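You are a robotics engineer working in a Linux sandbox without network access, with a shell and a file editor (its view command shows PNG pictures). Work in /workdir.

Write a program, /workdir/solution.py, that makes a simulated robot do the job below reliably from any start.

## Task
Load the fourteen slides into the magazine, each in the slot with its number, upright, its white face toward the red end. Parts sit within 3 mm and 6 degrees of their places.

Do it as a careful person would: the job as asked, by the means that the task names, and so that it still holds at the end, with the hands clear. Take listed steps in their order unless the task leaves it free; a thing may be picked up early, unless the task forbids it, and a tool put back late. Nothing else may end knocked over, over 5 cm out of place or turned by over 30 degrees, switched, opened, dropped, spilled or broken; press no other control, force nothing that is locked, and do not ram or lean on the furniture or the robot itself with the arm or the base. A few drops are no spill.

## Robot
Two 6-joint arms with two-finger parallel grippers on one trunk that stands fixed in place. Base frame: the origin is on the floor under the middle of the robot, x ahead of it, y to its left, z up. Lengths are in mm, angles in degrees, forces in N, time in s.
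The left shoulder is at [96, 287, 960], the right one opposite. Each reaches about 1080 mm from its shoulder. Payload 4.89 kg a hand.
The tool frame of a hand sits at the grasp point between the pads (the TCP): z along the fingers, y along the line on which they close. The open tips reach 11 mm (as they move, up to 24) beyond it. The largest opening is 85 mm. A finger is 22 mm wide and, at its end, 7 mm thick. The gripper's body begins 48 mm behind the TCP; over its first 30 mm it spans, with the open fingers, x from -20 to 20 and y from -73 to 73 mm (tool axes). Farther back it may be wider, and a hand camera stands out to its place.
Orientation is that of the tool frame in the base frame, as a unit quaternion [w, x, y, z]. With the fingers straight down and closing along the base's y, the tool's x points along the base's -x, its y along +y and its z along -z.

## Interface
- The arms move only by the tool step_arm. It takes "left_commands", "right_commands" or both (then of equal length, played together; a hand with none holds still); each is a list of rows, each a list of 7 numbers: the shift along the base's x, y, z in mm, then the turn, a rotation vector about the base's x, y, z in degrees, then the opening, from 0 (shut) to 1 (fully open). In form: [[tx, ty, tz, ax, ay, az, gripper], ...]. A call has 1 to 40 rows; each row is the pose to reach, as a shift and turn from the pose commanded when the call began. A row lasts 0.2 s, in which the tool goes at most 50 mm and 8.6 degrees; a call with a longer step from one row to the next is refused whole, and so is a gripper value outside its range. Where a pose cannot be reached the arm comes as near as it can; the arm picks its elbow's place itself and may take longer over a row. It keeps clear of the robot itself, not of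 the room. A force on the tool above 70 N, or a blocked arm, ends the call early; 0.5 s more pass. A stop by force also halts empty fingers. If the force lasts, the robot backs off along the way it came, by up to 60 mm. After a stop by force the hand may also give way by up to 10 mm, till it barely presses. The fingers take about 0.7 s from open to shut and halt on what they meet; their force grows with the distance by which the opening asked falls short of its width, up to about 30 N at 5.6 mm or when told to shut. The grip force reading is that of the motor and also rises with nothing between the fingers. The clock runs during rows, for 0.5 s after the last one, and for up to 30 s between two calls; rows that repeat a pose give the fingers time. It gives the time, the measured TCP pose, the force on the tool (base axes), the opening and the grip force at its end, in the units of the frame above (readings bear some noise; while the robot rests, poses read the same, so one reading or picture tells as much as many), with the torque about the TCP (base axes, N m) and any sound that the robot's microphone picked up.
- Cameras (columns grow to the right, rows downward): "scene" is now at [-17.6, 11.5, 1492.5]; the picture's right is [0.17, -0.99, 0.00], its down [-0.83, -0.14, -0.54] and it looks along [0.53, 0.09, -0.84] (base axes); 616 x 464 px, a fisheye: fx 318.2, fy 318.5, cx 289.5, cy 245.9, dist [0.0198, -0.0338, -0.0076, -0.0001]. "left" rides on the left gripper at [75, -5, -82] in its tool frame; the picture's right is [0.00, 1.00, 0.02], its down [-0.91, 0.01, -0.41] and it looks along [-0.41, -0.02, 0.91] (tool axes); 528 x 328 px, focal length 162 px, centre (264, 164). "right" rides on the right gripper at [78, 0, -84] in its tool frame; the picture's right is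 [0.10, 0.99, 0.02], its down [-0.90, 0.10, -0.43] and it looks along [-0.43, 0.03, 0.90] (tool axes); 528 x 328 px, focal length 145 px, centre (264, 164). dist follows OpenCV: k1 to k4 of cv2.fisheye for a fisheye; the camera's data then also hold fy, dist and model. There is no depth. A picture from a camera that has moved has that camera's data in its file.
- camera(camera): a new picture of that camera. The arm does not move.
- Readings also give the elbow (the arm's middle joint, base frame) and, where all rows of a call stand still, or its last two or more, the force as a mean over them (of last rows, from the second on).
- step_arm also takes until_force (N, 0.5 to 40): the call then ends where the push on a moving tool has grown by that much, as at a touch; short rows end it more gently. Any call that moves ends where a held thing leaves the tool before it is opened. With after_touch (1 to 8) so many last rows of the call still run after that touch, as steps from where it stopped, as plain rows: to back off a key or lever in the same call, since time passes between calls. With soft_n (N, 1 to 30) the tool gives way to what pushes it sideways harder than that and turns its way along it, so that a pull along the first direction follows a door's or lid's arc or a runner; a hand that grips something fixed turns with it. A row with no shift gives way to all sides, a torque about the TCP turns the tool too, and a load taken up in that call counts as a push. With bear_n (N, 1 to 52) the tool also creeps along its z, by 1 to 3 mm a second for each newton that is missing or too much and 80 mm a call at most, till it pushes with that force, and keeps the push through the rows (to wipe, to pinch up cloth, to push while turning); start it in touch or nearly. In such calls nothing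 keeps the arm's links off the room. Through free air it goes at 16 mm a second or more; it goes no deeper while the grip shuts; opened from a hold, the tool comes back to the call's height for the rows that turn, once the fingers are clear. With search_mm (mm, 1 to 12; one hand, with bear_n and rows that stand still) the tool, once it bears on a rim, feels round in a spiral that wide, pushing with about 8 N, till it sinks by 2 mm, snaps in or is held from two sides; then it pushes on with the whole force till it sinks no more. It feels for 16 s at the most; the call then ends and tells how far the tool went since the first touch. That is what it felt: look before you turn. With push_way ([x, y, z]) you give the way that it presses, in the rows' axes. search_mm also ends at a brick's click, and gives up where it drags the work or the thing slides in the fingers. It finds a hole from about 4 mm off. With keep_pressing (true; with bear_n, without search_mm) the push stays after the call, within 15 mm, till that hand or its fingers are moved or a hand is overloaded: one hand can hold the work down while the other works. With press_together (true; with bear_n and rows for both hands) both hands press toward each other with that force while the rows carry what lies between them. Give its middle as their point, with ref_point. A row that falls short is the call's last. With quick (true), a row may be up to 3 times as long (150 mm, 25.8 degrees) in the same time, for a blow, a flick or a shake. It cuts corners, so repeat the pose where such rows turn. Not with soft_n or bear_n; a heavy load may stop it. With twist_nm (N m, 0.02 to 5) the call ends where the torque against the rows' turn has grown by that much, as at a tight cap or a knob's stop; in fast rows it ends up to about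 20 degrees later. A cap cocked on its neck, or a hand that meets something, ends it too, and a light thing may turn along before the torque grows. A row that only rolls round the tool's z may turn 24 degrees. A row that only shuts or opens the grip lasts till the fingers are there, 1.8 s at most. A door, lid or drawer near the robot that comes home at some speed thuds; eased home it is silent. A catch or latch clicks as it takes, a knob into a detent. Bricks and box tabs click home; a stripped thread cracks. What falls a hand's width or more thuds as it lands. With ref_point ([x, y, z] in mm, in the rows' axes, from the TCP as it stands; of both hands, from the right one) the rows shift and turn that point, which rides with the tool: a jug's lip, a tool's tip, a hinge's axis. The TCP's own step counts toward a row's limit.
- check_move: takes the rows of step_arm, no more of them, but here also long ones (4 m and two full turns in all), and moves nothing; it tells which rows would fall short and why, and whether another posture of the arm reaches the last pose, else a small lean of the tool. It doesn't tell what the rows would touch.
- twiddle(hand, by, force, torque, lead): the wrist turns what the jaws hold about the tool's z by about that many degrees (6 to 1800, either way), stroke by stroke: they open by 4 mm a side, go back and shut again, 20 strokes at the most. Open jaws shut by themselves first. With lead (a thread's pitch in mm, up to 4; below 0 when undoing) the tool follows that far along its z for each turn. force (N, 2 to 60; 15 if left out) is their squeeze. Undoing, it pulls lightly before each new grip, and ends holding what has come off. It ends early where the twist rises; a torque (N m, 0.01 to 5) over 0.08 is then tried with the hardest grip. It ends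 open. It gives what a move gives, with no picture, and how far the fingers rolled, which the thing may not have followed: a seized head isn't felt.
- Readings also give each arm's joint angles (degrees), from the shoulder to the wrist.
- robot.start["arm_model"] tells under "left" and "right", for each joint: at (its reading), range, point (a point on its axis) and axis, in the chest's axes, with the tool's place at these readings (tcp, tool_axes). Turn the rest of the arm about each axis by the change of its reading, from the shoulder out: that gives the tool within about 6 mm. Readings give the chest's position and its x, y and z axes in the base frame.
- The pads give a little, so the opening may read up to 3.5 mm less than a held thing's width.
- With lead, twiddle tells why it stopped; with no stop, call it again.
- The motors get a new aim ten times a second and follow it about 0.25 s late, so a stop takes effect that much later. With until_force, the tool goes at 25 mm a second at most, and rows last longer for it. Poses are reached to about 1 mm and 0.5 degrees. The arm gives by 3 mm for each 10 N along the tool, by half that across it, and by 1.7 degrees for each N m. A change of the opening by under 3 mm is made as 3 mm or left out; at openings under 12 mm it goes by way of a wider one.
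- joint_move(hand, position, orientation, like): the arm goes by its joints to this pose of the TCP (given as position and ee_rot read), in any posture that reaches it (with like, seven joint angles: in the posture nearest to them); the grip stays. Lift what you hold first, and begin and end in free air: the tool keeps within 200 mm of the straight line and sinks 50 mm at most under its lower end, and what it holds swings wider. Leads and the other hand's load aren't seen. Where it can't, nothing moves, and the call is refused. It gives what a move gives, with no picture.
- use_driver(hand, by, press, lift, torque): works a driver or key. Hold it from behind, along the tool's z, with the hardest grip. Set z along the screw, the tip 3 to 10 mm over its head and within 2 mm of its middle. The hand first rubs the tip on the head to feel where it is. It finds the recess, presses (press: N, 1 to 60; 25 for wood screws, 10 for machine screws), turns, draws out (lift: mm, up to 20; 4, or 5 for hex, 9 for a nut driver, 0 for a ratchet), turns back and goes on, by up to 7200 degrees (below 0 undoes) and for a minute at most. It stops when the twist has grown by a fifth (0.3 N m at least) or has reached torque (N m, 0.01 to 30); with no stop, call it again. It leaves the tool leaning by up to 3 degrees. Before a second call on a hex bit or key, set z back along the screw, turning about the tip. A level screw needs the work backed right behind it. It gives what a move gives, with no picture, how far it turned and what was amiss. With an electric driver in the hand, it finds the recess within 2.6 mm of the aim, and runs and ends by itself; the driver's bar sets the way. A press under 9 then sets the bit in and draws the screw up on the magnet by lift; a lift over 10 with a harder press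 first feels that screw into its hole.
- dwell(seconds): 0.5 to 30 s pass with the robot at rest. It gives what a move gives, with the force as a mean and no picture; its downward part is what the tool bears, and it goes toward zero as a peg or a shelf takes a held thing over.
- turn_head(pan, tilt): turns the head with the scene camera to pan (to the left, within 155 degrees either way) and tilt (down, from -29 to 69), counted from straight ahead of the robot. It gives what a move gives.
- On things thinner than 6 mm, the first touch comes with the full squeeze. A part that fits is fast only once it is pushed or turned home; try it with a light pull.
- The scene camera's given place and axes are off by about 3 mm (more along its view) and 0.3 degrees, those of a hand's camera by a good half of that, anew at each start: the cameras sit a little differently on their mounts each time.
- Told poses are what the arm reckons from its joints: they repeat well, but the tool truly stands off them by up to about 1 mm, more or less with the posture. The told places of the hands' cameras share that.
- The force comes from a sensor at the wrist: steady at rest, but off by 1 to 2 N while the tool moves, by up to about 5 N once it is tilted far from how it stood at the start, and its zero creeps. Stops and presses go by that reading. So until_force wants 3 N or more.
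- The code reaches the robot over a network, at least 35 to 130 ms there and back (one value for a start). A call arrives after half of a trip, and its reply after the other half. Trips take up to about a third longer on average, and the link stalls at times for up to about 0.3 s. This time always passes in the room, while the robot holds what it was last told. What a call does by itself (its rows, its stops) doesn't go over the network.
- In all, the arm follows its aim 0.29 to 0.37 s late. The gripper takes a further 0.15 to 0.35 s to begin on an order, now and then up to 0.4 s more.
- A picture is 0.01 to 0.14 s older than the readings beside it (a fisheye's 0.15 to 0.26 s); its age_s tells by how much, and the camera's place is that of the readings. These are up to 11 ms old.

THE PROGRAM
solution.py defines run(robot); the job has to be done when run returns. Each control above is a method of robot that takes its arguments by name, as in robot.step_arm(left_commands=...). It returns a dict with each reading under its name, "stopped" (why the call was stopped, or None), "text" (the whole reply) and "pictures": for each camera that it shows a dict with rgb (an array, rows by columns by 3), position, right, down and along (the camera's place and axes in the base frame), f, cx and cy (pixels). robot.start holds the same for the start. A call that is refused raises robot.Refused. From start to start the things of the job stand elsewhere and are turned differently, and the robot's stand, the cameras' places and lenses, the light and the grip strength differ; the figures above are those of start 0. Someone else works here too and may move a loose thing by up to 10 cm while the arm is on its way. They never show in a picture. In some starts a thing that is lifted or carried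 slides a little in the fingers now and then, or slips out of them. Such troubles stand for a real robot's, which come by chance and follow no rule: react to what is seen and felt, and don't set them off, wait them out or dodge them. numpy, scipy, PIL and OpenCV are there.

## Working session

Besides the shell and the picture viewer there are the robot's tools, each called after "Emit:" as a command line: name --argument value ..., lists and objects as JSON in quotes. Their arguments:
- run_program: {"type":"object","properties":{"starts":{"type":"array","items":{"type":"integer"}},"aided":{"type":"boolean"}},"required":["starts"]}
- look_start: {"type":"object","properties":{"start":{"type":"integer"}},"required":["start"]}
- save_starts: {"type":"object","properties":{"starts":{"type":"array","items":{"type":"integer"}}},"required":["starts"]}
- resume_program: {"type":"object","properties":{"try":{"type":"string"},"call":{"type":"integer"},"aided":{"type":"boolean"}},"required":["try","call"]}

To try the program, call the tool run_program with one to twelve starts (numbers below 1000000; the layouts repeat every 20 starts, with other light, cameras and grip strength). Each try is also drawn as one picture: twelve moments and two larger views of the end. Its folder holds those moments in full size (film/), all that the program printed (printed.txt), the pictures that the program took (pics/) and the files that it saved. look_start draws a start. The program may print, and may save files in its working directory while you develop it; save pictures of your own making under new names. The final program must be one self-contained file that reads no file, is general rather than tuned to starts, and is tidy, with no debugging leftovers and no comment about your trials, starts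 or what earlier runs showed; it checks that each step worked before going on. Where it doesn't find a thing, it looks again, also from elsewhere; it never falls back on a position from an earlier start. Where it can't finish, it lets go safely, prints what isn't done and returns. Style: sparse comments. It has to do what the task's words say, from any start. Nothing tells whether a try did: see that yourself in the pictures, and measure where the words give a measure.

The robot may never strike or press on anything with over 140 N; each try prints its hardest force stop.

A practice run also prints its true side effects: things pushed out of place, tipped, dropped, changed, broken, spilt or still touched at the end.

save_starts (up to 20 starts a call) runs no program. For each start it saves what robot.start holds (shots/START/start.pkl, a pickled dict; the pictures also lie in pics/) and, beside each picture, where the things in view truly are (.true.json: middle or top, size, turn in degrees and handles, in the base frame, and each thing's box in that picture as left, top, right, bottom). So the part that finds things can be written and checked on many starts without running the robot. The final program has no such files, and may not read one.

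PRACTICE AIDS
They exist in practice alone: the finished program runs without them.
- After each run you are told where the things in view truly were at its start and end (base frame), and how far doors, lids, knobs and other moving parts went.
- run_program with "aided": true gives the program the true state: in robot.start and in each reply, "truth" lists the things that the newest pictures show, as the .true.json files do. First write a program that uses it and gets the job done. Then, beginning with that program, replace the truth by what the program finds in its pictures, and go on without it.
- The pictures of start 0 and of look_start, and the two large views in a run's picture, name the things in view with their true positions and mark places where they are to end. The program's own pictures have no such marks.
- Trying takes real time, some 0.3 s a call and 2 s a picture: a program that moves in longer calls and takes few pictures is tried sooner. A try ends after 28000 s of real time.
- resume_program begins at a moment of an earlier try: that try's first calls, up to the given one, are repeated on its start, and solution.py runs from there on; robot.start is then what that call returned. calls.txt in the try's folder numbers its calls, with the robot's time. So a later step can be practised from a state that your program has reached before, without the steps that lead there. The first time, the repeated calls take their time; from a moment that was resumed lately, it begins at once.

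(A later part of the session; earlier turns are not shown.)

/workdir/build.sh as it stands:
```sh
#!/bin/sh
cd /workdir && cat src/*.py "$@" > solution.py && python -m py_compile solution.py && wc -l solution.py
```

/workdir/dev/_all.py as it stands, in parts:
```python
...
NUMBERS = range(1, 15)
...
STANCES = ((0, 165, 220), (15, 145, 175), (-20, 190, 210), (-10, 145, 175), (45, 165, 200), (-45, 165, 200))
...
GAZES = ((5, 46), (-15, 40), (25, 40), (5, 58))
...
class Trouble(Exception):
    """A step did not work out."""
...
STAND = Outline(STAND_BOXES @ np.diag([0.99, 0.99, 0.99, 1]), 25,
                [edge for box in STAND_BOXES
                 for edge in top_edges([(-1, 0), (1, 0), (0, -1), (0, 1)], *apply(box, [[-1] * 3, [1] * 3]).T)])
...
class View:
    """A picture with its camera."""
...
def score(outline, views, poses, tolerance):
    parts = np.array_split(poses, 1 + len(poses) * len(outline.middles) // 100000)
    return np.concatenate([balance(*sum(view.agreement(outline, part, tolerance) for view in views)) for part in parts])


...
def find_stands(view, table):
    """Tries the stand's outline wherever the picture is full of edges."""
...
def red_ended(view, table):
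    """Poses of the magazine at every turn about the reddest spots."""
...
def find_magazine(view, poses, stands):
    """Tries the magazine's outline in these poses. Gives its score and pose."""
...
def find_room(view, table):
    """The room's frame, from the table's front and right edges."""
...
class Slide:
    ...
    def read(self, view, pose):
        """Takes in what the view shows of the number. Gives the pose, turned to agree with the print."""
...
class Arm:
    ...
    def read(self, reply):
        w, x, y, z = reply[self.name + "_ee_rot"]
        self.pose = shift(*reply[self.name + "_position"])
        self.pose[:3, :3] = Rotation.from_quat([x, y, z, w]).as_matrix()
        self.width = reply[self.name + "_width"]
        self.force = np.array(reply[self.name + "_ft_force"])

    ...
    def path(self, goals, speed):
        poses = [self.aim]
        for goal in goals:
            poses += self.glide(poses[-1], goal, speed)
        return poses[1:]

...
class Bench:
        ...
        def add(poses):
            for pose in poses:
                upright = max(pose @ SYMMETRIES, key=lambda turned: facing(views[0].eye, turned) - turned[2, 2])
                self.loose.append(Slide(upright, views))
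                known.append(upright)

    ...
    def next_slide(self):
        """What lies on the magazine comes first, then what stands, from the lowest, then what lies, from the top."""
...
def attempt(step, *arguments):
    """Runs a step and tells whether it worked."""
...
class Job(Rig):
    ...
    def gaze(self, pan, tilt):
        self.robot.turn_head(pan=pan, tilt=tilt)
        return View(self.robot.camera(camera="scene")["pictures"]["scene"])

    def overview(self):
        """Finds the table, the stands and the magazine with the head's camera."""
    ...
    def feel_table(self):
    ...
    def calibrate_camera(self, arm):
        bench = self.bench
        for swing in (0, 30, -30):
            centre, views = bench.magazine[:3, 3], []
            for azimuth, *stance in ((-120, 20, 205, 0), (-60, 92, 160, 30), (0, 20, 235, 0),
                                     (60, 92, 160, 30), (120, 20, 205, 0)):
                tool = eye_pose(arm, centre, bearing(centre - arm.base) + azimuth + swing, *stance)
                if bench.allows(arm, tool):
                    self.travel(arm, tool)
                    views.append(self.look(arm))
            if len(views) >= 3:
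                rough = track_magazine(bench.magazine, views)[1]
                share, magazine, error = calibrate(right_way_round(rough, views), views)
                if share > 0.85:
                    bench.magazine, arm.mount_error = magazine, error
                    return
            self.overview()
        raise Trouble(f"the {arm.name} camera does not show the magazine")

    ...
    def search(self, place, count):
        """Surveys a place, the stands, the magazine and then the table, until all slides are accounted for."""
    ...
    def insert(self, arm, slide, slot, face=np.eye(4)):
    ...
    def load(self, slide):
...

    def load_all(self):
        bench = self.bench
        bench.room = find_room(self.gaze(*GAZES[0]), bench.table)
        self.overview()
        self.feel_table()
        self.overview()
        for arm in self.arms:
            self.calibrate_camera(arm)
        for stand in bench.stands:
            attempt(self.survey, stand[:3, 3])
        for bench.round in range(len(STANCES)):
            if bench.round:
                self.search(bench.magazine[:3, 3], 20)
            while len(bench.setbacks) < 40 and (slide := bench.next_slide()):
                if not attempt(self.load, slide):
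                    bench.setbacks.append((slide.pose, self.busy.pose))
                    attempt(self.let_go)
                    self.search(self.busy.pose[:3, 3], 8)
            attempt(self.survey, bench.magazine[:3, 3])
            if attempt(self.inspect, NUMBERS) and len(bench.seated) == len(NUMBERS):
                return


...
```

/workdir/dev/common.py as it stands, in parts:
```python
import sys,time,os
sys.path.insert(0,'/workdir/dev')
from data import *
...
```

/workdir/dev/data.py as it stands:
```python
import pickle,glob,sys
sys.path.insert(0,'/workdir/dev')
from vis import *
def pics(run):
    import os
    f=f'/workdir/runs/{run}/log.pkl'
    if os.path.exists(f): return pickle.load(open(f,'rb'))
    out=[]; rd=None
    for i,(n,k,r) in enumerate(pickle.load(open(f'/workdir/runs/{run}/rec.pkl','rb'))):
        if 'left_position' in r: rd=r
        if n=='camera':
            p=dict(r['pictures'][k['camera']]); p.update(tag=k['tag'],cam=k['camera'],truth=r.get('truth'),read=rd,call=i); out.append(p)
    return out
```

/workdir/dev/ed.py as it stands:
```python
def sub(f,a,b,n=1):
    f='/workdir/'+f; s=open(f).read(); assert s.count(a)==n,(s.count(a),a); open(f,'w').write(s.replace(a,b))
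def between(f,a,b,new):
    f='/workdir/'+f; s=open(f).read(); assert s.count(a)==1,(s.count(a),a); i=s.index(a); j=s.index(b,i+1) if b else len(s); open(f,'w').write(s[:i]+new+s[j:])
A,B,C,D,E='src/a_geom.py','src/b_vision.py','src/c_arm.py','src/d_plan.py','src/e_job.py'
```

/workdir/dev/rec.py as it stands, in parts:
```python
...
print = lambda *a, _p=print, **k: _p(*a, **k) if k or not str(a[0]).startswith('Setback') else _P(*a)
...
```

View /workdir/m1.png

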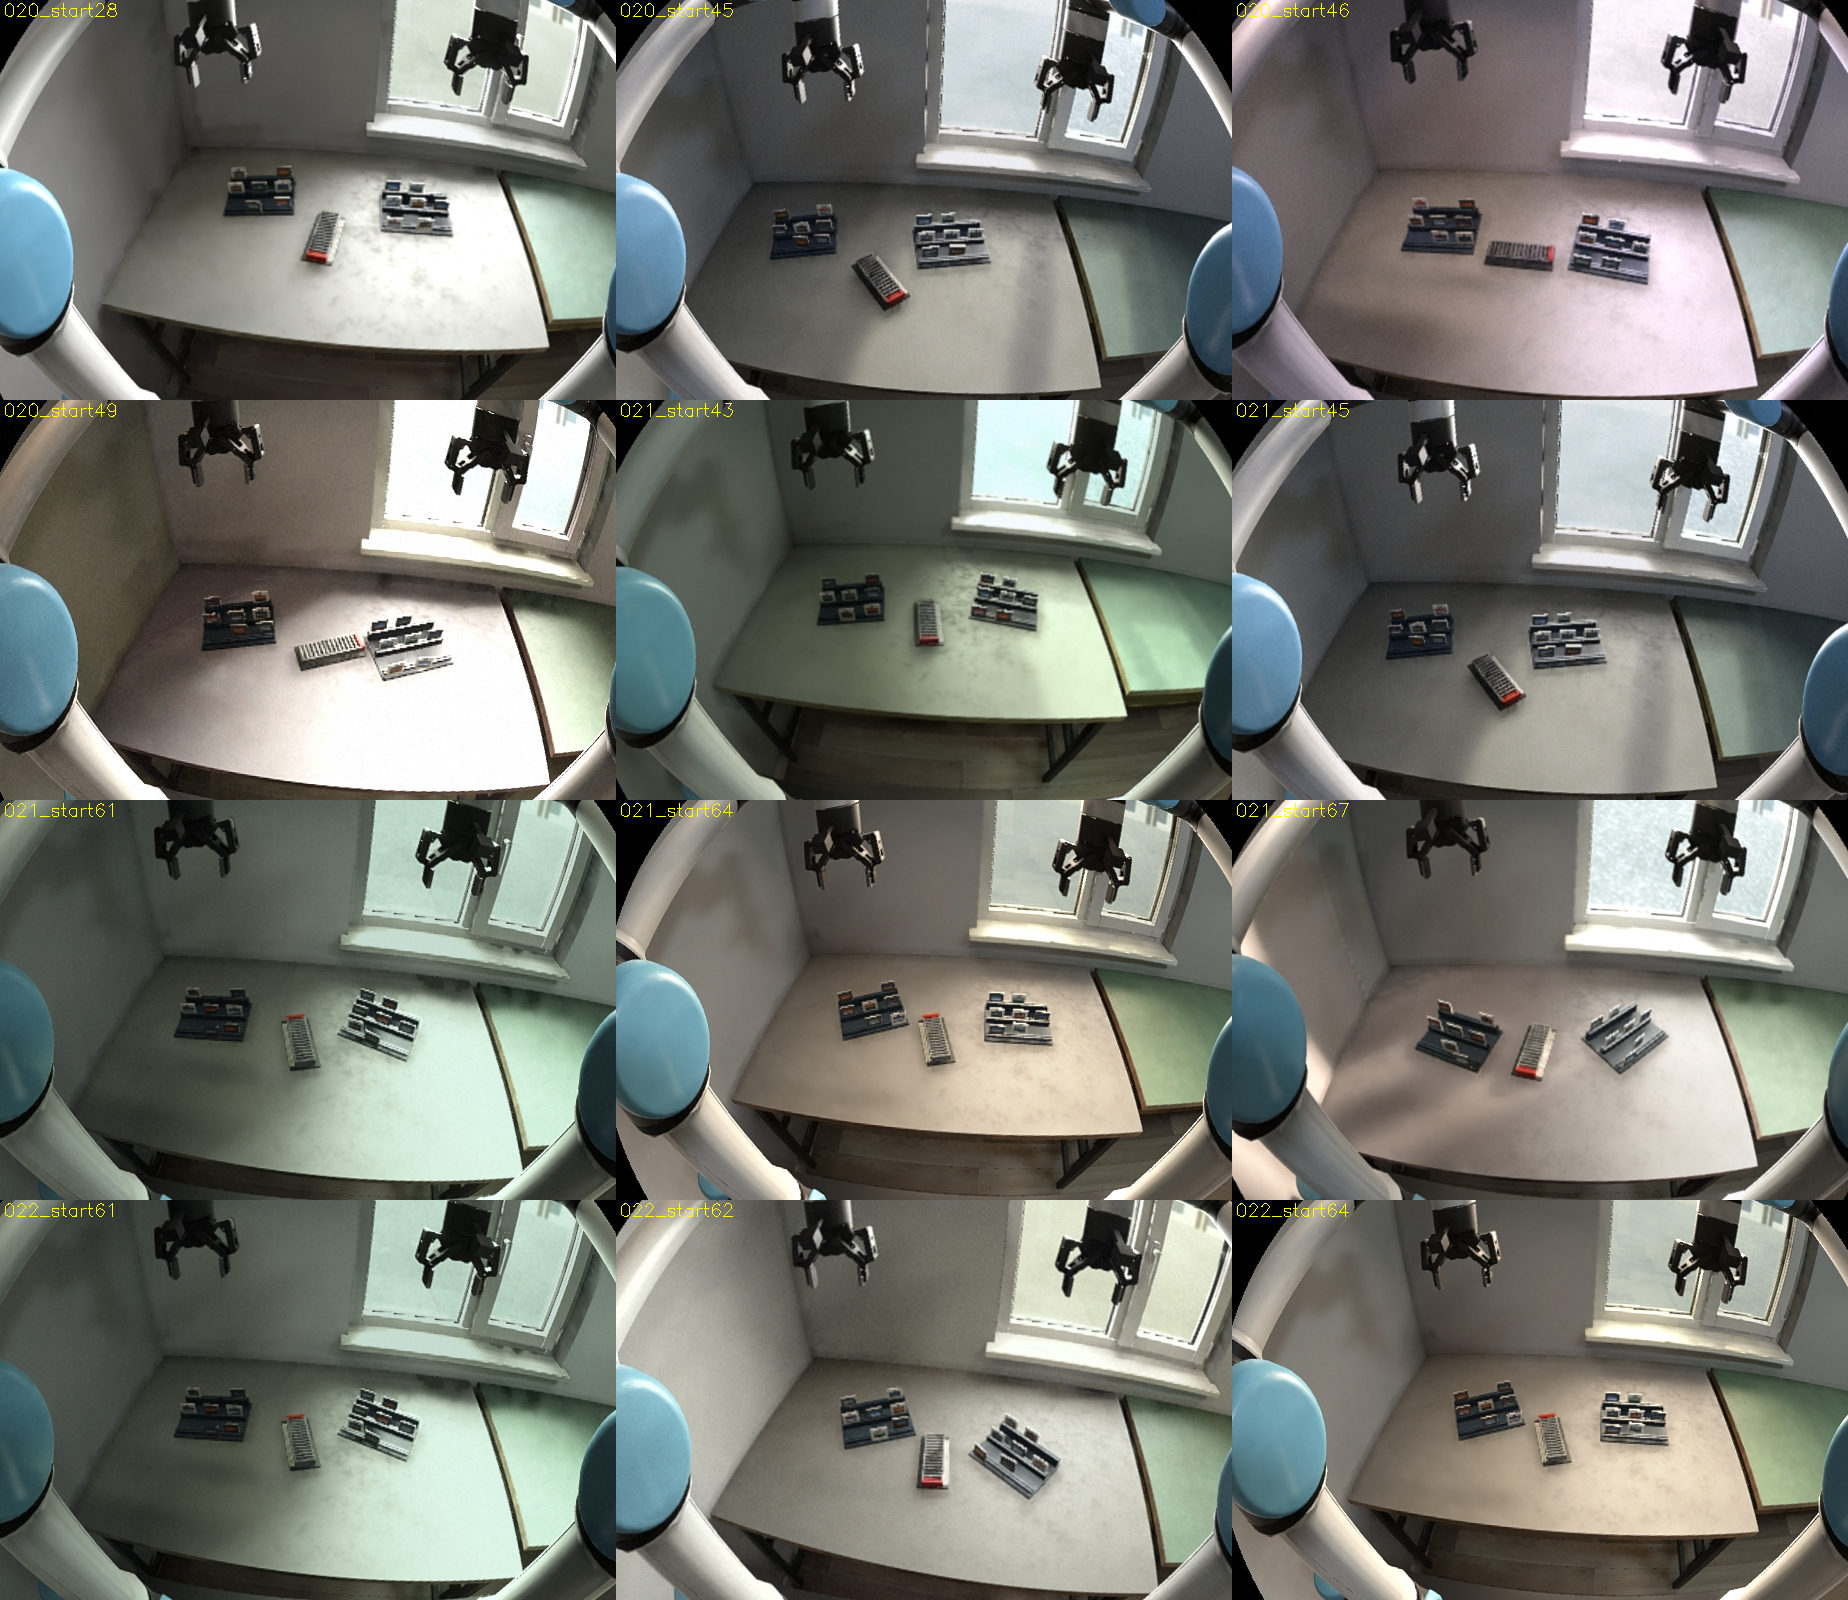

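```bash
cd /workdir && cat > /tmp/e.py <<'EOF'
import sys; sys.path.insert(0,'/workdir/dev')
from ed import *
between(E,'''    def load_all(self):''',None,'''    def prepare(self):
        """Finds the room, the table and the fixtures, and calibrates the hands' cameras on the magazine."""
        self.bench.room = find_room(self.gaze(*GAZES[0]), self.bench.table)
        self.overview()
        self.feel_table()
        self.overview()
        calibrated = [attempt(self.calibrate_camera, arm) for arm in self.arms]
        if not any(calibrated):
            raise Trouble("neither hand finds the magazine")

    def load_all(self):
        """Loads every slide that is known; each further round first searches for the missing ones."""
        bench = self.bench
        for stand in bench.stands:
            attempt(self.survey, stand[:3, 3])
        while bench.round < len(STANCES):
            if bench.round:
                attempt(self.overview)
                self.search(bench.magazine[:3, 3], 20)
            while len(bench.setbacks) < 40 and (slide := bench.next_slide()):
                if not attempt(self.load, slide):
                    bench.setbacks.append((slide.pose, self.busy.pose))
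                    attempt(self.let_go)
                    self.search(self.busy.pose[:3, 3], 8)
            attempt(self.survey, bench.magazine[:3, 3])
            if attempt(self.inspect, NUMBERS) and len(bench.seated) == len(NUMBERS):
                return
            bench.round += 1


def run(robot):
    job = Job(robot)
    if any(attempt(job.prepare) for _ in range(3)):
        attempt(job.load_all)
    attempt(job.let_go)
    for arm in job.arms:
        attempt(job.park, arm)
    missing = sorted(set(NUMBERS) - job.bench.seated)
    print(f"Not done: slides {missing} are not in their slots." if missing else "All slides are in their slots.")
''')
sub(E,'''bench.magazine, arm.mount_error = magazine, error''','''bench.magazine, arm.mount_error = magazine, arm.mount_error @ error''')
EOF
python /tmp/e.py; cat > dev/t58.py <<'EOF'
from common import *
import json
from PIL import Image
seen=set()
for r in sorted(glob.glob('/workdir/runs/0[12]*_start*'))[::-1][int(sys.argv[1])::2]:
    s=r.split('start')[1]; f=sorted(glob.glob(r+'/pics/*scene.png'))
    if s in seen or len(f)<3 or not os.path.exists(r+'/notes.txt'): continue
    seen.add(s); N=open(r+'/notes.txt').read()
    if 'feel_table 7' not in N: continue
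    tb=float(N.split('feel_table 7')[1][:4])+700
    p=json.load(open(f[2][:-3]+'json')); p['rgb']=np.array(Image.open(f[2]).convert('RGB')); v=View(p)
    st=find_stands(v,tb); m=find_magazine(v,red_ended(v,tb),st)
    cal=[l.split()[2] for l in N.splitlines() if ' calibrate ' in l]
    print(s,score(STAND,[v],np.array(st),1.0),'%.2f'%m[0],cal,end='; ',flush=True)
EOF
cd dev; (python t58.py 0 > /tmp/o1 & python t58.py 1 > /tmp/o2; wait); cat /tmp/o1 /tmp/o2
```

```text
80 [0.74 0.71] 0.75 ['0.94', '0.98']; 64 [0.76 0.74] 0.78 ['0.96', '0.95']; 61 [0.73 0.69] 0.78 ['0.93', '0.97']; 45 [0.75 0.74] 0.81 ['0.95', '0.97']; 49 [0.74 0.68] 0.62 ['0.97', '0.98']; 60 [0.74 0.66] 0.81 ['0.91', '0.97']; 23 [0.71 0.69] 0.81 ['0.98', '0.98']; 40 [0.78 0.71] 0.81 ['0.97', '0.96']; 20 [0.74 0.71] 0.75 ['0.94', '0.97']; 3 [0.72 0.69] 0.79 ['0.97', '0.97']; 66 [0.78 0.73] 0.72 ['0.97', '0.94']; 62 [0.8  0.75] 0.78 ['0.96', '0.97']; 67 [0.79 0.77] 0.74 ['0.95', '0.98']; 61 [0.74 0.69] 0.77 ['0.93', '0.98']; 43 [0.7  0.63] 0.78 ['0.97', '0.96']; 46 [0.73 0.73] 0.73 ['0.97', '0.94']; 28 [0.71 0.67] 0.72 ['0.95', '0.96']; 42 [0.75 0.63] 0.75 ['0.95', '0.94']; 8 [0.75 0.73] 0.80 ['0.93', '0.97']; 3 [0.67 0.67] 0.80 ['0.97', '0.96']; 25 [0.77 0.72] 0.82 ['0.98', '0.98']; 41 [0.72 0.64] 0.79 ['0.94', '0.95']; 2 [0.74 0.73] 0.79 ['0.95', '0.92']; 
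```

```bash
cd /workdir && ./build.sh && awk 'length>120{print FILENAME":"FNR}' solution.py; python - <<'EOF'
import ast,re,collections
s=open('/workdir/solution.py').read(); t=ast.parse(s)
names=[n.name for n in ast.walk(t) if isinstance(n,(ast.FunctionDef,ast.ClassDef))]+[n.id for n in ast.walk(t) if isinstance(n,ast.Name) and isinstance(n.ctx,ast.Store)]+[a.asname or a.name for n in ast.walk(t) if isinstance(n,(ast.Import,ast.ImportFrom)) for a in n.names]+[n.attr for n in ast.walk(t) if isinstance(n,ast.Attribute) and isinstance(n.ctx,ast.Store)]
loads={n.id for n in ast.walk(t) if isinstance(n,ast.Name) and isinstance(n.ctx,ast.Load)}|{n.attr for n in ast.walk(t) if isinstance(n,ast.Attribute) and isinstance(n.ctx,ast.Load)}
print(sorted(set(names)-loads))
EOF
rm -f runs/01[34]*/rec.pkl runs/019*/rec.pkl; ./build.sh dev/rec.py
```

```text
1597 solution.py
['_', 'force', 'run']
1665 solution.py
```

Emit:
run_program --starts '[100,101,102,103,104,105,106,107,108,109]' --aided true

```text
start 100: the program ran to its end; ended at 1086 s after 534 calls; force stops 0; side effects: none; picture: runs/023_start100/film.png
truly, at the start (base frame, mm): slide magazine middle [771.0, 113.0, 756.0], turned -178.0 degrees; mounted slide middle [940.0, -138.0, 798.0], turned -117.0 degrees; mounted slide middle [887.0, 553.0, 786.0], turned 59.0 degrees; mounted slide middle [751.0, 453.0, 774.0], turned 59.0 degrees; mounted slide middle [882.0, -109.0, 786.0], turned 63.0 degrees; mounted slide middle [807.0, 419.0, 786.0], turned 59.0 degrees; mounted slide middle [786.0, 538.0, 773.0], turned -115.0 degrees; mounted slide middle [847.0, -179.0, 786.0], turned 63.0 degrees; mounted slide middle [943.0, 520.0, 798.0], turned 59.0 degrees; mounted slide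 middle [847.0, 486.0, 786.0], turned -121.0 degrees; mounted slide middle [810.0, -75.0, 773.0], turned -114.0 degrees; mounted slide middle [863.0, 386.0, 798.0], turned 59.0 degrees; mounted slide middle [975.0, -68.0, 798.0], turned -116.0 degrees; mounted slide middle [917.0, -39.0, 786.0], turned -116.0 degrees; mounted slide middle [858.0, -10.0, 774.0], turned 64.0 degrees; sorting stand middle [847.0, 486.0, 761.0], turned -121.0 degrees
truly, at the end (base frame, mm): slide magazine middle [771.0, 113.0, 756.0], turned -178.0 degrees; mounted slide middle [754.0, 112.0, 776.0], turned 92.0 degrees; mounted slide middle [838.0, 115.0, 776.0], turned 92.0 degrees; mounted slide middle [694.0, 109.0, 776.0], turned 93.0 degrees; mounted slide middle [789.0, 114.0, 776.0], turned 92.0 degrees; mounted slide middle [729.0, 112.0, 776.0], turned 93.0 degrees; mounted slide middle [813.0, 114.0, 776.0], turned 93.0 degrees; mounted slide middle [705.0, 110.0, 776.0], turned 93.0 degrees; mounted slide middle [777.0, 113.0, 776.0], turned 93.0 degrees; mounted slide middle [717.0, 111.0, 776.0], turned 93.0 degrees; mounted slide middle [849.0, 116.0, 776.0], turned 92.0 degrees; mounted slide middle [801.0, 114.0, 776.0], turned 92.0 degrees; mounted slide middle [825.0, 115.0, 776.0], turned 92.0 degrees; mounted slide middle [742.0, 112.0, 776.0], turned 92.0 degrees; mounted slide middle [766.0, 112.0, 776.0], turned 93.0 degrees
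All slides are in their slots.
setbacks 1 round 0

start 101: the program ran to its end; ended at 891 s after 453 calls; force stops 0; side effects: none; picture: runs/023_start101/film.png
truly, at the start (base frame, mm): slide magazine middle [639.0, 47.0, 754.0], turned -166.0 degrees; mounted slide middle [650.0, 258.0, 772.0], turned 91.0 degrees; mounted slide middle [685.0, -275.0, 784.0], turned 67.0 degrees; mounted slide middle [716.0, -204.0, 784.0], turned 67.0 degrees; mounted slide middle [712.0, 415.0, 784.0], turned -89.0 degrees; mounted slide middle [777.0, 416.0, 796.0], turned -89.0 degrees; mounted slide middle [714.0, 337.0, 784.0], turned 91.0 degrees; mounted slide middle [696.0, -118.0, 771.0], turned -110.0 degrees; mounted slide middle [807.0, -159.0, 796.0], turned 66.0 degrees; mounted slide middle [748.0, -133.0, 784.0], turned 66.0 degrees; mounted slide middle [776.0, -230.0, 796.0], turned 66.0 degrees; mounted slide middle [634.0, 317.0, 771.0], turned 93.0 degrees; mounted slide middle [780.0, 260.0, 796.0], turned 90.0 degrees; mounted slide middle [715.0, 259.0, 784.0], turned -90.0 degrees; mounted slide middle [647.0, -165.0, 771.0], turned 58.0 degrees; sorting stand middle [714.0, 337.0, 759.0], turned -89.0 degrees
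truly, at the end (base frame, mm): slide magazine middle [639.0, 47.0, 754.0], turned -166.0 degrees; mounted slide middle [622.0, 42.0, 774.0], turned 104.0 degrees; mounted slide middle [703.0, 62.0, 774.0], turned 104.0 degrees; mounted slide middle [563.0, 28.0, 774.0], turned 104.0 degrees; mounted slide middle [657.0, 52.0, 774.0], turned 104.0 degrees; mounted slide middle [598.0, 37.0, 774.0], turned 104.0 degrees; mounted slide middle [680.0, 57.0, 774.0], turned 104.0 degrees; mounted slide middle [575.0, 31.0, 774.0], turned 104.0 degrees; mounted slide middle [645.0, 48.0, 774.0], turned 104.0 degrees; mounted slide middle [587.0, 34.0, 774.0], turned 104.0 degrees; mounted slide middle [669.0, 54.0, 774.0], turned 104.0 degrees; mounted slide middle [692.0, 59.0, 774.0], turned 104.0 degrees; mounted slide middle [610.0, 40.0, 774.0], turned 104.0 degrees; mounted slide middle [633.0, 45.0, 774.0], turned 104.0 degrees
All slides are in their slots.
setbacks 0 round 0

start 102: the program ran to its end; ended at 757 s after 430 calls; force stops 0; side effects: none; picture: runs/023_start102/film.png
truly, at the start (base frame, mm): slide magazine middle [609.0, 61.0, 749.0], turned 3.0 degrees; mounted slide middle [777.0, 191.0, 780.0], turned -70.0 degrees; mounted slide middle [634.0, -181.0, 780.0], turned 49.0 degrees; mounted slide middle [583.0, -241.0, 780.0], turned -131.0 degrees; mounted slide middle [722.0, 337.0, 780.0], turned -70.0 degrees; mounted slide middle [592.0, -151.0, 767.0], turned 58.0 degrees; mounted slide middle [625.0, -72.0, 767.0], turned 43.0 degrees; mounted slide middle [734.0, -165.0, 792.0], turned -131.0 degrees; mounted slide middle [783.0, 360.0, 792.0], turned 110.0 degrees; mounted slide middle [677.0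, 236.0, 767.0], turned -71.0 degrees; mounted slide middle [683.0, -224.0, 792.0], turned -131.0 degrees; mounted slide middle [728.0, 176.0, 767.0], turned 108.0 degrees; mounted slide middle [838.0, 214.0, 792.0], turned -70.0 degrees; mounted slide middle [750.0, 264.0, 780.0], turned 110.0 degrees; mounted slide middle [685.0, -122.0, 780.0], turned -131.0 degrees; sorting stand middle [634.0, -181.0, 755.0], turned -131.0 degrees
truly, at the end (base frame, mm): slide magazine middle [609.0, 61.0, 749.0], turned 3.0 degrees; mounted slide middle [627.0, 62.0, 769.0], turned -87.0 degrees; mounted slide middle [542.0, 59.0, 769.0], turned -87.0 degrees; mounted slide middle [687.0, 65.0, 769.0], turned -87.0 degrees; mounted slide middle [591.0, 60.0, 769.0], turned -87.0 degrees; mounted slide middle [651.0, 64.0, 769.0], turned -88.0 degrees; mounted slide middle [567.0, 60.0, 769.0], turned -88.0 degrees; mounted slide middle [675.0, 64.0, 769.0], turned -87.0 degrees; mounted slide middle [603.0, 60.0, 769.0], turned -87.0 degrees; mounted slide middle [663.0, 63.0, 769.0], turned -87.0 degrees; mounted slide middle [531.0, 57.0, 769.0], turned -87.0 degrees; mounted slide middle [579.0, 60.0, 769.0], turned -87.0 degrees; mounted slide middle [555.0, 59.0, 769.0], turned -87.0 degrees; mounted slide middle [639.0, 62.0, 769.0], turned -87.0 degrees; mounted slide middle [615.0, 61.0, 769.0], turned -87.0 degrees
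All slides are in their slots.
setbacks 0 round 0

start 103: the program ran to its end; ended at 956 s after 518 calls; force stops 0; side effects: none; picture: runs/023_start103/film.png
truly, at the start (base frame, mm): slide magazine middle [743.0, 70.0, 765.0], turned 8.0 degrees; mounted slide middle [763.0, -174.0, 782.0], turned 85.0 degrees; mounted slide middle [820.0, 262.0, 795.0], turned 100.0 degrees; mounted slide middle [777.0, -93.0, 782.0], turned 80.0 degrees; mounted slide middle [838.0, -190.0, 795.0], turned -101.0 degrees; mounted slide middle [730.0, 331.0, 782.0], turned -83.0 degrees; mounted slide middle [756.0, 251.0, 783.0], turned -80.0 degrees; mounted slide middle [916.0, -126.0, 807.0], turned 79.0 degrees; mounted slide middle [857.0, 427.0, 807.0], turned 100.0 degrees; mounted slide middle [824.0, -267.0, 795.0], turned 80.0 degrees; mounted slide middle [884.0, 274.0, 807.0], turned 100.0 degrees; mounted slide middle [806.0, 339.0, 795.0], turned -80.0 degrees; mounted slide middle [902.0, -202.0, 807.0], turned -100.0 degrees; mounted slide middle [852.0, -114.0, 795.0], turned 80.0 degrees; mounted slide middle [793.0, 416.0, 795.0], turned -80.0 degrees; sorting stand middle [838.0, -190.0, 770.0], turned -100.0 degrees
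truly, at the end (base frame, mm): slide magazine middle [743.0, 70.0, 765.0], turned 8.0 degrees; mounted slide middle [760.0, 72.0, 784.0], turned -82.0 degrees; mounted slide middle [677.0, 61.0, 784.0], turned -82.0 degrees; mounted slide middle [820.0, 81.0, 784.0], turned -82.0 degrees; mounted slide middle [725.0, 67.0, 784.0], turned -82.0 degrees; mounted slide middle [784.0, 76.0, 784.0], turned -82.0 degrees; mounted slide middle [701.0, 64.0, 784.0], turned -82.0 degrees; mounted slide middle [808.0, 79.0, 784.0], turned -82.0 degrees; mounted slide middle [736.0, 70.0, 784.0], turned -82.0 degrees; mounted slide middle [796.0, 78.0, 784.0], turned -82.0 degrees; mounted slide middle [665.0, 59.0, 784.0], turned -82.0 degrees; mounted slide middle [713.0, 66.0, 784.0], turned -82.0 degrees; mounted slide middle [689.0, 62.0, 784.0], turned -82.0 degrees; mounted slide middle [772.0, 75.0, 784.0], turned -82.0 degrees; mounted slide middle [748.0, 71.0, 784.0], turned -83.0 degrees
All slides are in their slots.
setbacks 0 round 0

start 104: the program ran to its end; ended at 915 s after 457 calls; force stops 0; side effects: none; picture: runs/023_start104/film.png
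truly, at the start (base frame, mm): slide magazine middle [662.0, 75.0, 749.0], turned -165.0 degrees; mounted slide middle [788.0, 406.0, 792.0], turned 113.0 degrees; mounted slide middle [699.0, 283.0, 768.0], turned 113.0 degrees; mounted slide middle [729.0, 381.0, 780.0], turned 113.0 degrees; mounted slide middle [723.0, 203.0, 767.0], turned -67.0 degrees; mounted slide middle [789.0, 237.0, 780.0], turned 113.0 degrees; mounted slide middle [759.0, 309.0, 780.0], turned -66.0 degrees; mounted slide middle [849.0, 262.0, 792.0], turned 113.0 degrees; mounted slide middle [706.0, -193.0, 767.0], turned -96.0 degrees; mounted slide middle [820.0, -197.0, 792.0], turned -91.0 degrees; mounted slide middle [755.0, -196.0, 780.0], turned -91.0 degrees; mounted slide middle [691.0, -117.0, 768.0], turned 90.0 degrees; mounted slide middle [754.0, -274.0, 780.0], turned 89.0 degrees; mounted slide middle [821.0, -119.0, 792.0], turned 89.0 degrees; mounted slide middle [756.0, -118.0, 780.0], turned -91.0 degrees; sorting stand middle [755.0, -196.0, 755.0], turned -91.0 degrees
truly, at the end (base frame, mm): slide magazine middle [662.0, 75.0, 749.0], turned -165.0 degrees; mounted slide middle [645.0, 71.0, 769.0], turned 105.0 degrees; mounted slide middle [726.0, 92.0, 769.0], turned 105.0 degrees; mounted slide middle [587.0, 55.0, 769.0], turned 105.0 degrees; mounted slide middle [679.0, 79.0, 769.0], turned 105.0 degrees; mounted slide middle [622.0, 63.0, 769.0], turned 105.0 degrees; mounted slide middle [703.0, 86.0, 769.0], turned 105.0 degrees; mounted slide middle [598.0, 58.0, 769.0], turned 105.0 degrees; mounted slide middle [668.0, 76.0, 769.0], turned 105.0 degrees; mounted slide middle [610.0, 61.0, 769.0], turned 105.0 degrees; mounted slide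 middle [737.0, 96.0, 769.0], turned 105.0 degrees; mounted slide middle [691.0, 83.0, 769.0], turned 105.0 degrees; mounted slide middle [714.0, 89.0, 769.0], turned 105.0 degrees; mounted slide middle [633.0, 68.0, 769.0], turned 105.0 degrees; mounted slide middle [656.0, 73.0, 769.0], turned 105.0 degrees
All slides are in their slots.
setbacks 0 round 0

start 105: the program did not end by itself; ended at 326 s after 159 calls; force stops 0; side effects: slide is still touched; picture: runs/023_start105/film.png
truly, at the start (base frame, mm): slide magazine middle [556.0, 162.0, 760.0], turned 40.0 degrees; mounted slide middle [659.0, 435.0, 778.0], turned 93.0 degrees; mounted slide middle [675.0, 367.0, 778.0], turned 97.0 degrees; mounted slide middle [789.0, 388.0, 803.0], turned -77.0 degrees; mounted slide middle [691.0, 526.0, 791.0], turned 103.0 degrees; mounted slide middle [726.0, 374.0, 791.0], turned 103.0 degrees; mounted slide middle [754.0, 540.0, 803.0], turned 103.0 degrees; mounted slide middle [708.0, 450.0, 791.0], turned -77.0 degrees; mounted slide middle [654.0, 20.0, 778.0], turned 104.0 degrees; mounted slide middle [781.0, -28.0, 803.0], turned -79.0 degrees; mounted slide middle [667.0, -61.0, 778.0], turned 96.0 degrees; mounted slide middle [702.0, 36.0, 791.0], turned -79.0 degrees; mounted slide middle [718.0, -41.0, 791.0], turned -79.0 degrees; mounted slide middle [766.0, 48.0, 803.0], turned 101.0 degrees; mounted slide middle [733.0, -118.0, 791.0], turned -79.0 degrees; sorting stand middle [708.0, 450.0, 766.0], turned -77.0 degrees
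truly, at the end (base frame, mm): slide magazine middle [556.0, 162.0, 760.0], turned 40.0 degrees; mounted slide middle [570.0, 174.0, 780.0], turned -50.0 degrees; mounted slide middle [506.0, 120.0, 780.0], turned -49.0 degrees; mounted slide middle [789.0, 388.0, 803.0], turned -77.0 degrees; mounted slide middle [691.0, 526.0, 791.0], turned 103.0 degrees; mounted slide middle [535.0, 222.0, 1273.0], turned 90.0 degrees; mounted slide middle [754.0, 540.0, 803.0], turned 103.0 degrees; mounted slide middle [607.0, 205.0, 780.0], turned -50.0 degrees; mounted slide middle [654.0, 20.0, 778.0], turned 104.0 degrees; mounted slide middle [781.0, -28.0, 803.0], turned -79.0 degrees; mounted slide middle [667.0, -61.0, 778.0], turned 96.0 degrees; mounted slide middle [702.0, 36.0, 791.0], turned -79.0 degrees; mounted slide middle [718.0, -41.0, 791.0], turned -79.0 degrees; mounted slide middle [766.0, 48.0, 803.0], turned 101.0 degrees; mounted slide middle [733.0, -118.0, 791.0], turned -79.0 degrees; sorting stand middle [718.0, -41.0, 766.0], turned -79.0 degrees

start 106: the program ran to its end; ended at 881 s after 461 calls; force stops 0; side effects: none; picture: runs/023_start106/film.png
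truly, at the start (base frame, mm): slide magazine middle [634.0, 104.0, 753.0], turned 88.0 degrees; mounted slide middle [740.0, -93.0, 795.0], turned 81.0 degrees; mounted slide middle [706.0, 359.0, 783.0], turned 93.0 degrees; mounted slide middle [767.0, 440.0, 795.0], turned -87.0 degrees; mounted slide middle [655.0, 342.0, 770.0], turned -89.0 degrees; mounted slide middle [710.0, 281.0, 783.0], turned 93.0 degrees; mounted slide middle [775.0, 284.0, 795.0], turned 93.0 degrees; mounted slide middle [676.0, -83.0, 783.0], turned -99.0 degrees; mounted slide middle [599.0, -149.0, 771.0], turned 81.0 degrees; mounted slide middle [602.0, -71.0, 770.0], turned 80.0 degrees; mounted slide middle [702.0, 437.0, 783.0], turned -87.0 degrees; mounted slide middle [663.0, -160.0, 783.0], turned 81.0 degrees; mounted slide middle [658.0, 268.0, 770.0], turned -83.0 degrees; mounted slide middle [727.0, -170.0, 795.0], turned -99.0 degrees; mounted slide middle [651.0, -237.0, 783.0], turned -99.0 degrees; sorting stand middle [663.0, -160.0, 758.0], turned -99.0 degrees
truly, at the end (base frame, mm): slide magazine middle [634.0, 104.0, 753.0], turned 88.0 degrees; mounted slide middle [634.0, 122.0, 773.0], turned -2.0 degrees; mounted slide middle [632.0, 38.0, 773.0], turned -2.0 degrees; mounted slide middle [636.0, 182.0, 773.0], turned -1.0 degrees; mounted slide middle [634.0, 86.0, 773.0], turned -2.0 degrees; mounted slide middle [634.0, 146.0, 773.0], turned -2.0 degrees; mounted slide middle [633.0, 62.0, 773.0], turned -2.0 degrees; mounted slide middle [636.0, 170.0, 773.0], turned -2.0 degrees; mounted slide middle [633.0, 98.0, 773.0], turned -2.0 degrees; mounted slide middle [635.0, 158.0, 773.0], turned -2.0 degrees; mounted slide middle [632.0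, 26.0, 773.0], turned -2.0 degrees; mounted slide middle [634.0, 74.0, 773.0], turned -2.0 degrees; mounted slide middle [632.0, 50.0, 773.0], turned -2.0 degrees; mounted slide middle [635.0, 134.0, 773.0], turned -2.0 degrees; mounted slide middle [635.0, 110.0, 773.0], turned -2.0 degrees
All slides are in their slots.
setbacks 0 round 0

start 107: the program ran to its end; ended at 919 s after 503 calls; force stops 0; side effects: none; picture: runs/023_start107/film.png
truly, at the start (base frame, mm): slide magazine middle [605.0, 92.0, 747.0], turned -9.0 degrees; mounted slide middle [713.0, 390.0, 790.0], turned 73.0 degrees; mounted slide middle [532.0, 291.0, 765.0], turned 78.0 degrees; mounted slide middle [650.0, 408.0, 778.0], turned 73.0 degrees; mounted slide middle [628.0, 334.0, 778.0], turned 73.0 degrees; mounted slide middle [668.0, 240.0, 790.0], turned -107.0 degrees; mounted slide middle [606.0, 259.0, 778.0], turned 73.0 degrees; mounted slide middle [577.0, 340.0, 765.0], turned -101.0 degrees; mounted slide middle [677.0, -84.0, 790.0], turned 132.0 degrees; mounted slide middle [729.0, -142.0, 790.0], turned -48.0 degrees; mounted slide middle [681.0, -185.0, 778.0], turned -48.0 degrees; mounted slide middle [629.0, -127.0, 778.0], turned -48.0 degrees; mounted slide middle [733.0, -243.0, 778.0], turned 132.0 degrees; mounted slide middle [576.0, -181.0, 765.0], turned 130.0 degrees; mounted slide middle [637.0, -213.0, 765.0], turned -45.0 degrees; sorting stand middle [681.0, -185.0, 753.0], turned -48.0 degrees
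truly, at the end (base frame, mm): slide magazine middle [605.0, 92.0, 747.0], turned -9.0 degrees; mounted slide middle [623.0, 88.0, 767.0], turned -99.0 degrees; mounted slide middle [540.0, 102.0, 767.0], turned -99.0 degrees; mounted slide middle [682.0, 79.0, 767.0], turned -99.0 degrees; mounted slide middle [587.0, 94.0, 767.0], turned -99.0 degrees; mounted slide middle [647.0, 85.0, 767.0], turned -99.0 degrees; mounted slide middle [564.0, 99.0, 767.0], turned -99.0 degrees; mounted slide middle [670.0, 82.0, 767.0], turned -99.0 degrees; mounted slide middle [599.0, 93.0, 767.0], turned -99.0 degrees; mounted slide middle [658.0, 83.0, 767.0], turned -99.0 degrees; mounted slide middle [528.0, 104.0, 767.0], turned -99.0 degrees; mounted slide middle [575.0, 96.0, 767.0], turned -99.0 degrees; mounted slide middle [552.0, 101.0, 767.0], turned -99.0 degrees; mounted slide middle [635.0, 88.0, 767.0], turned -99.0 degrees; mounted slide middle [611.0, 91.0, 767.0], turned -100.0 degrees
All slides are in their slots.
setbacks 0 round 0

start 108: the program did not end by itself; ended at 155 s after 74 calls; force stops 0; side effects: slide is still touched; picture: runs/023_start108/film.png
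truly, at the start (base frame, mm): slide magazine middle [703.0, 55.0, 766.0], turned -9.0 degrees; mounted slide middle [941.0, 208.0, 809.0], turned 96.0 degrees; mounted slide middle [830.0, -151.0, 797.0], turned -91.0 degrees; mounted slide middle [812.0, 196.0, 785.0], turned 96.0 degrees; mounted slide middle [749.0, -150.0, 784.0], turned -91.0 degrees; mounted slide middle [753.0, -247.0, 784.0], turned -89.0 degrees; mounted slide middle [828.0, -229.0, 797.0], turned -91.0 degrees; mounted slide middle [926.0, 363.0, 809.0], turned -84.0 degrees; mounted slide middle [893.0, -230.0, 809.0], turned -91.0 degrees; mounted slide middle [789.0, 283.0, 784.0], turned 87.0 degrees; mounted slide middle [862.0, 357.0, 797.0], turned -84.0 degrees; mounted slide middle [827.0, -307.0, 797.0], turned 89.0 degrees; mounted slide middle [877.0, 202.0, 797.0], turned -84.0 degrees; mounted slide middle [895.0, -152.0, 809.0], turned 89.0 degrees; mounted slide middle [869.0, 279.0, 797.0], turned 96.0 degrees; sorting stand middle [828.0, -229.0, 772.0], turned -91.0 degrees
truly, at the end (base frame, mm): slide magazine middle [703.0, 55.0, 766.0], turned -9.0 degrees; mounted slide middle [941.0, 208.0, 809.0], turned 96.0 degrees; mounted slide middle [830.0, -151.0, 797.0], turned -91.0 degrees; mounted slide middle [812.0, 196.0, 785.0], turned 96.0 degrees; mounted slide middle [749.0, -150.0, 784.0], turned -91.0 degrees; mounted slide middle [753.0, -247.0, 784.0], turned -89.0 degrees; mounted slide middle [828.0, -229.0, 797.0], turned -91.0 degrees; mounted slide middle [893.0, -230.0, 809.0], turned -91.0 degrees; mounted slide middle [756.0, 47.0, 848.0], turned -100.0 degrees; mounted slide middle [862.0, 357.0, 797.0], turned -84.0 degrees; mounted slide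 middle [827.0, -307.0, 797.0], turned 89.0 degrees; mounted slide middle [877.0, 202.0, 797.0], turned -84.0 degrees; mounted slide middle [895.0, -152.0, 809.0], turned 89.0 degrees; mounted slide middle [869.0, 279.0, 797.0], turned 96.0 degrees; sorting stand middle [869.0, 279.0, 772.0], turned -84.0 degrees; sorting stand middle [828.0, -229.0, 772.0], turned -91.0 degrees

start 109: the program ran to its end; ended at 838 s after 443 calls; force stops 0; side effects: none; picture: runs/023_start109/film.png
truly, at the start (base frame, mm): slide magazine middle [638.0, 38.0, 766.0], turned 111.0 degrees; mounted slide middle [674.0, 312.0, 784.0], turned 93.0 degrees; mounted slide middle [691.0, 236.0, 784.0], turned 101.0 degrees; mounted slide middle [700.0, 407.0, 797.0], turned 103.0 degrees; mounted slide middle [718.0, 331.0, 797.0], turned 103.0 degrees; mounted slide middle [763.0, 422.0, 809.0], turned 103.0 degrees; mounted slide middle [799.0, 270.0, 809.0], turned -77.0 degrees; mounted slide middle [736.0, 255.0, 797.0], turned -77.0 degrees; mounted slide middle [638.0, -122.0, 797.0], turned -71.0 degrees; mounted slide middle [663.0, -196.0, 797.0], turned -71.0 degrees; mounted slide middle [565.0, -145.0, 784.0], turned -68.0 degrees; mounted slide middle [700.0, -101.0, 809.0], turned 109.0 degrees; mounted slide middle [688.0, -270.0, 797.0], turned 109.0 degrees; mounted slide middle [591.0, -228.0, 784.0], turned -81.0 degrees; mounted slide middle [725.0, -175.0, 809.0], turned 109.0 degrees; sorting stand middle [718.0, 331.0, 772.0], turned -77.0 degrees
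truly, at the end (base frame, mm): slide magazine middle [638.0, 38.0, 766.0], turned 111.0 degrees; mounted slide middle [632.0, 55.0, 786.0], turned 20.0 degrees; mounted slide middle [661.0, -24.0, 786.0], turned 21.0 degrees; mounted slide middle [611.0, 111.0, 786.0], turned 21.0 degrees; mounted slide middle [645.0, 21.0, 786.0], turned 21.0 degrees; mounted slide middle [623.0, 77.0, 786.0], turned 21.0 degrees; mounted slide middle [653.0, -2.0, 786.0], turned 21.0 degrees; mounted slide middle [614.0, 99.0, 786.0], turned 21.0 degrees; mounted slide middle [641.0, 33.0, 786.0], turned 21.0 degrees; mounted slide middle [620.0, 88.0, 786.0], turned 20.0 degrees; mounted slide middle [666.0, -36.0, 786.0], turned 21.0 degrees; mounted slide middle [650.0, 9.0, 786.0], turned 21.0 degrees; mounted slide middle [658.0, -13.0, 786.0], turned 21.0 degrees; mounted slide middle [627.0, 65.0, 786.0], turned 21.0 degrees; mounted slide middle [636.0, 44.0, 786.0], turned 21.0 degrees
All slides are in their slots.
setbacks 0 round 0
```

```bash
cd /workdir; ls; ls runs | tail -15; ls -la runs/023_start105 runs/023_start108; cat runs/023_start105/printed.txt | tail; cat runs/023_start108/printed.txt | tail; dmesg 2>/dev/null | tail -20; free -m; cat /sys/fs/cgroup/memory.events 2>/dev/null; cat /sys/fs/cgroup/memory.peak 2>/dev/null
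```

```text
__pycache__
build.sh
dev
m1.png
m2.png
old
pics
runs
shots
solution.py
src
start0
022_start61
022_start62
022_start64
022_start66
022_start80
023_start100
023_start101
023_start102
023_start103
023_start104
023_start105
023_start106
023_start107
023_start108
023_start109
runs/023_start105:
total 1532
drwxr-xr-x  4 agent agent    4096 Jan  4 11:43 .
drwxr-xr-x 58 agent agent    4096 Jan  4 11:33 ..
-rw-r--r--  1 agent agent    3063 Jan  1  1970 calls.txt
drwxr-xr-x  2 agent agent    4096 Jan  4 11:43 film
-rw-r--r--  1 agent agent 1457903 Jan  1  1970 film.png
-rw-r--r--  1 agent agent    3391 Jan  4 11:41 notes.txt
drwxr-xr-x  2 agent agent    4096 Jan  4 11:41 pics
-rw-r--r--  1 agent agent       0 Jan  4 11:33 printed.txt
-rw-r--r--  1 agent agent   84078 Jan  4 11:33 solution.py

runs/023_start108:
total 1496
drwxr-xr-x  4 agent agent    4096 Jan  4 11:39 .
drwxr-xr-x 58 agent agent    4096 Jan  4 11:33 ..
-rw-r--r--  1 agent agent    1365 Jan  1  1970 calls.txt
drwxr-xr-x  2 agent agent    4096 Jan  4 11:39 film
-rw-r--r--  1 agent agent 1417394 Jan  1  1970 film.png
-rw-r--r--  1 agent agent    1127 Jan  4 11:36 notes.txt
drwxr-xr-x  2 agent agent    4096 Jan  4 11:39 pics
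-rw-r--r--  1 agent agent       0 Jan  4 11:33 printed.txt
-rw-r--r--  1 agent agent   84078 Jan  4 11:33 solution.py
               total        used        free      shared  buff/cache   available
Mem:            3984         362        3140          13         713        3622
Swap:              0           0           0
```

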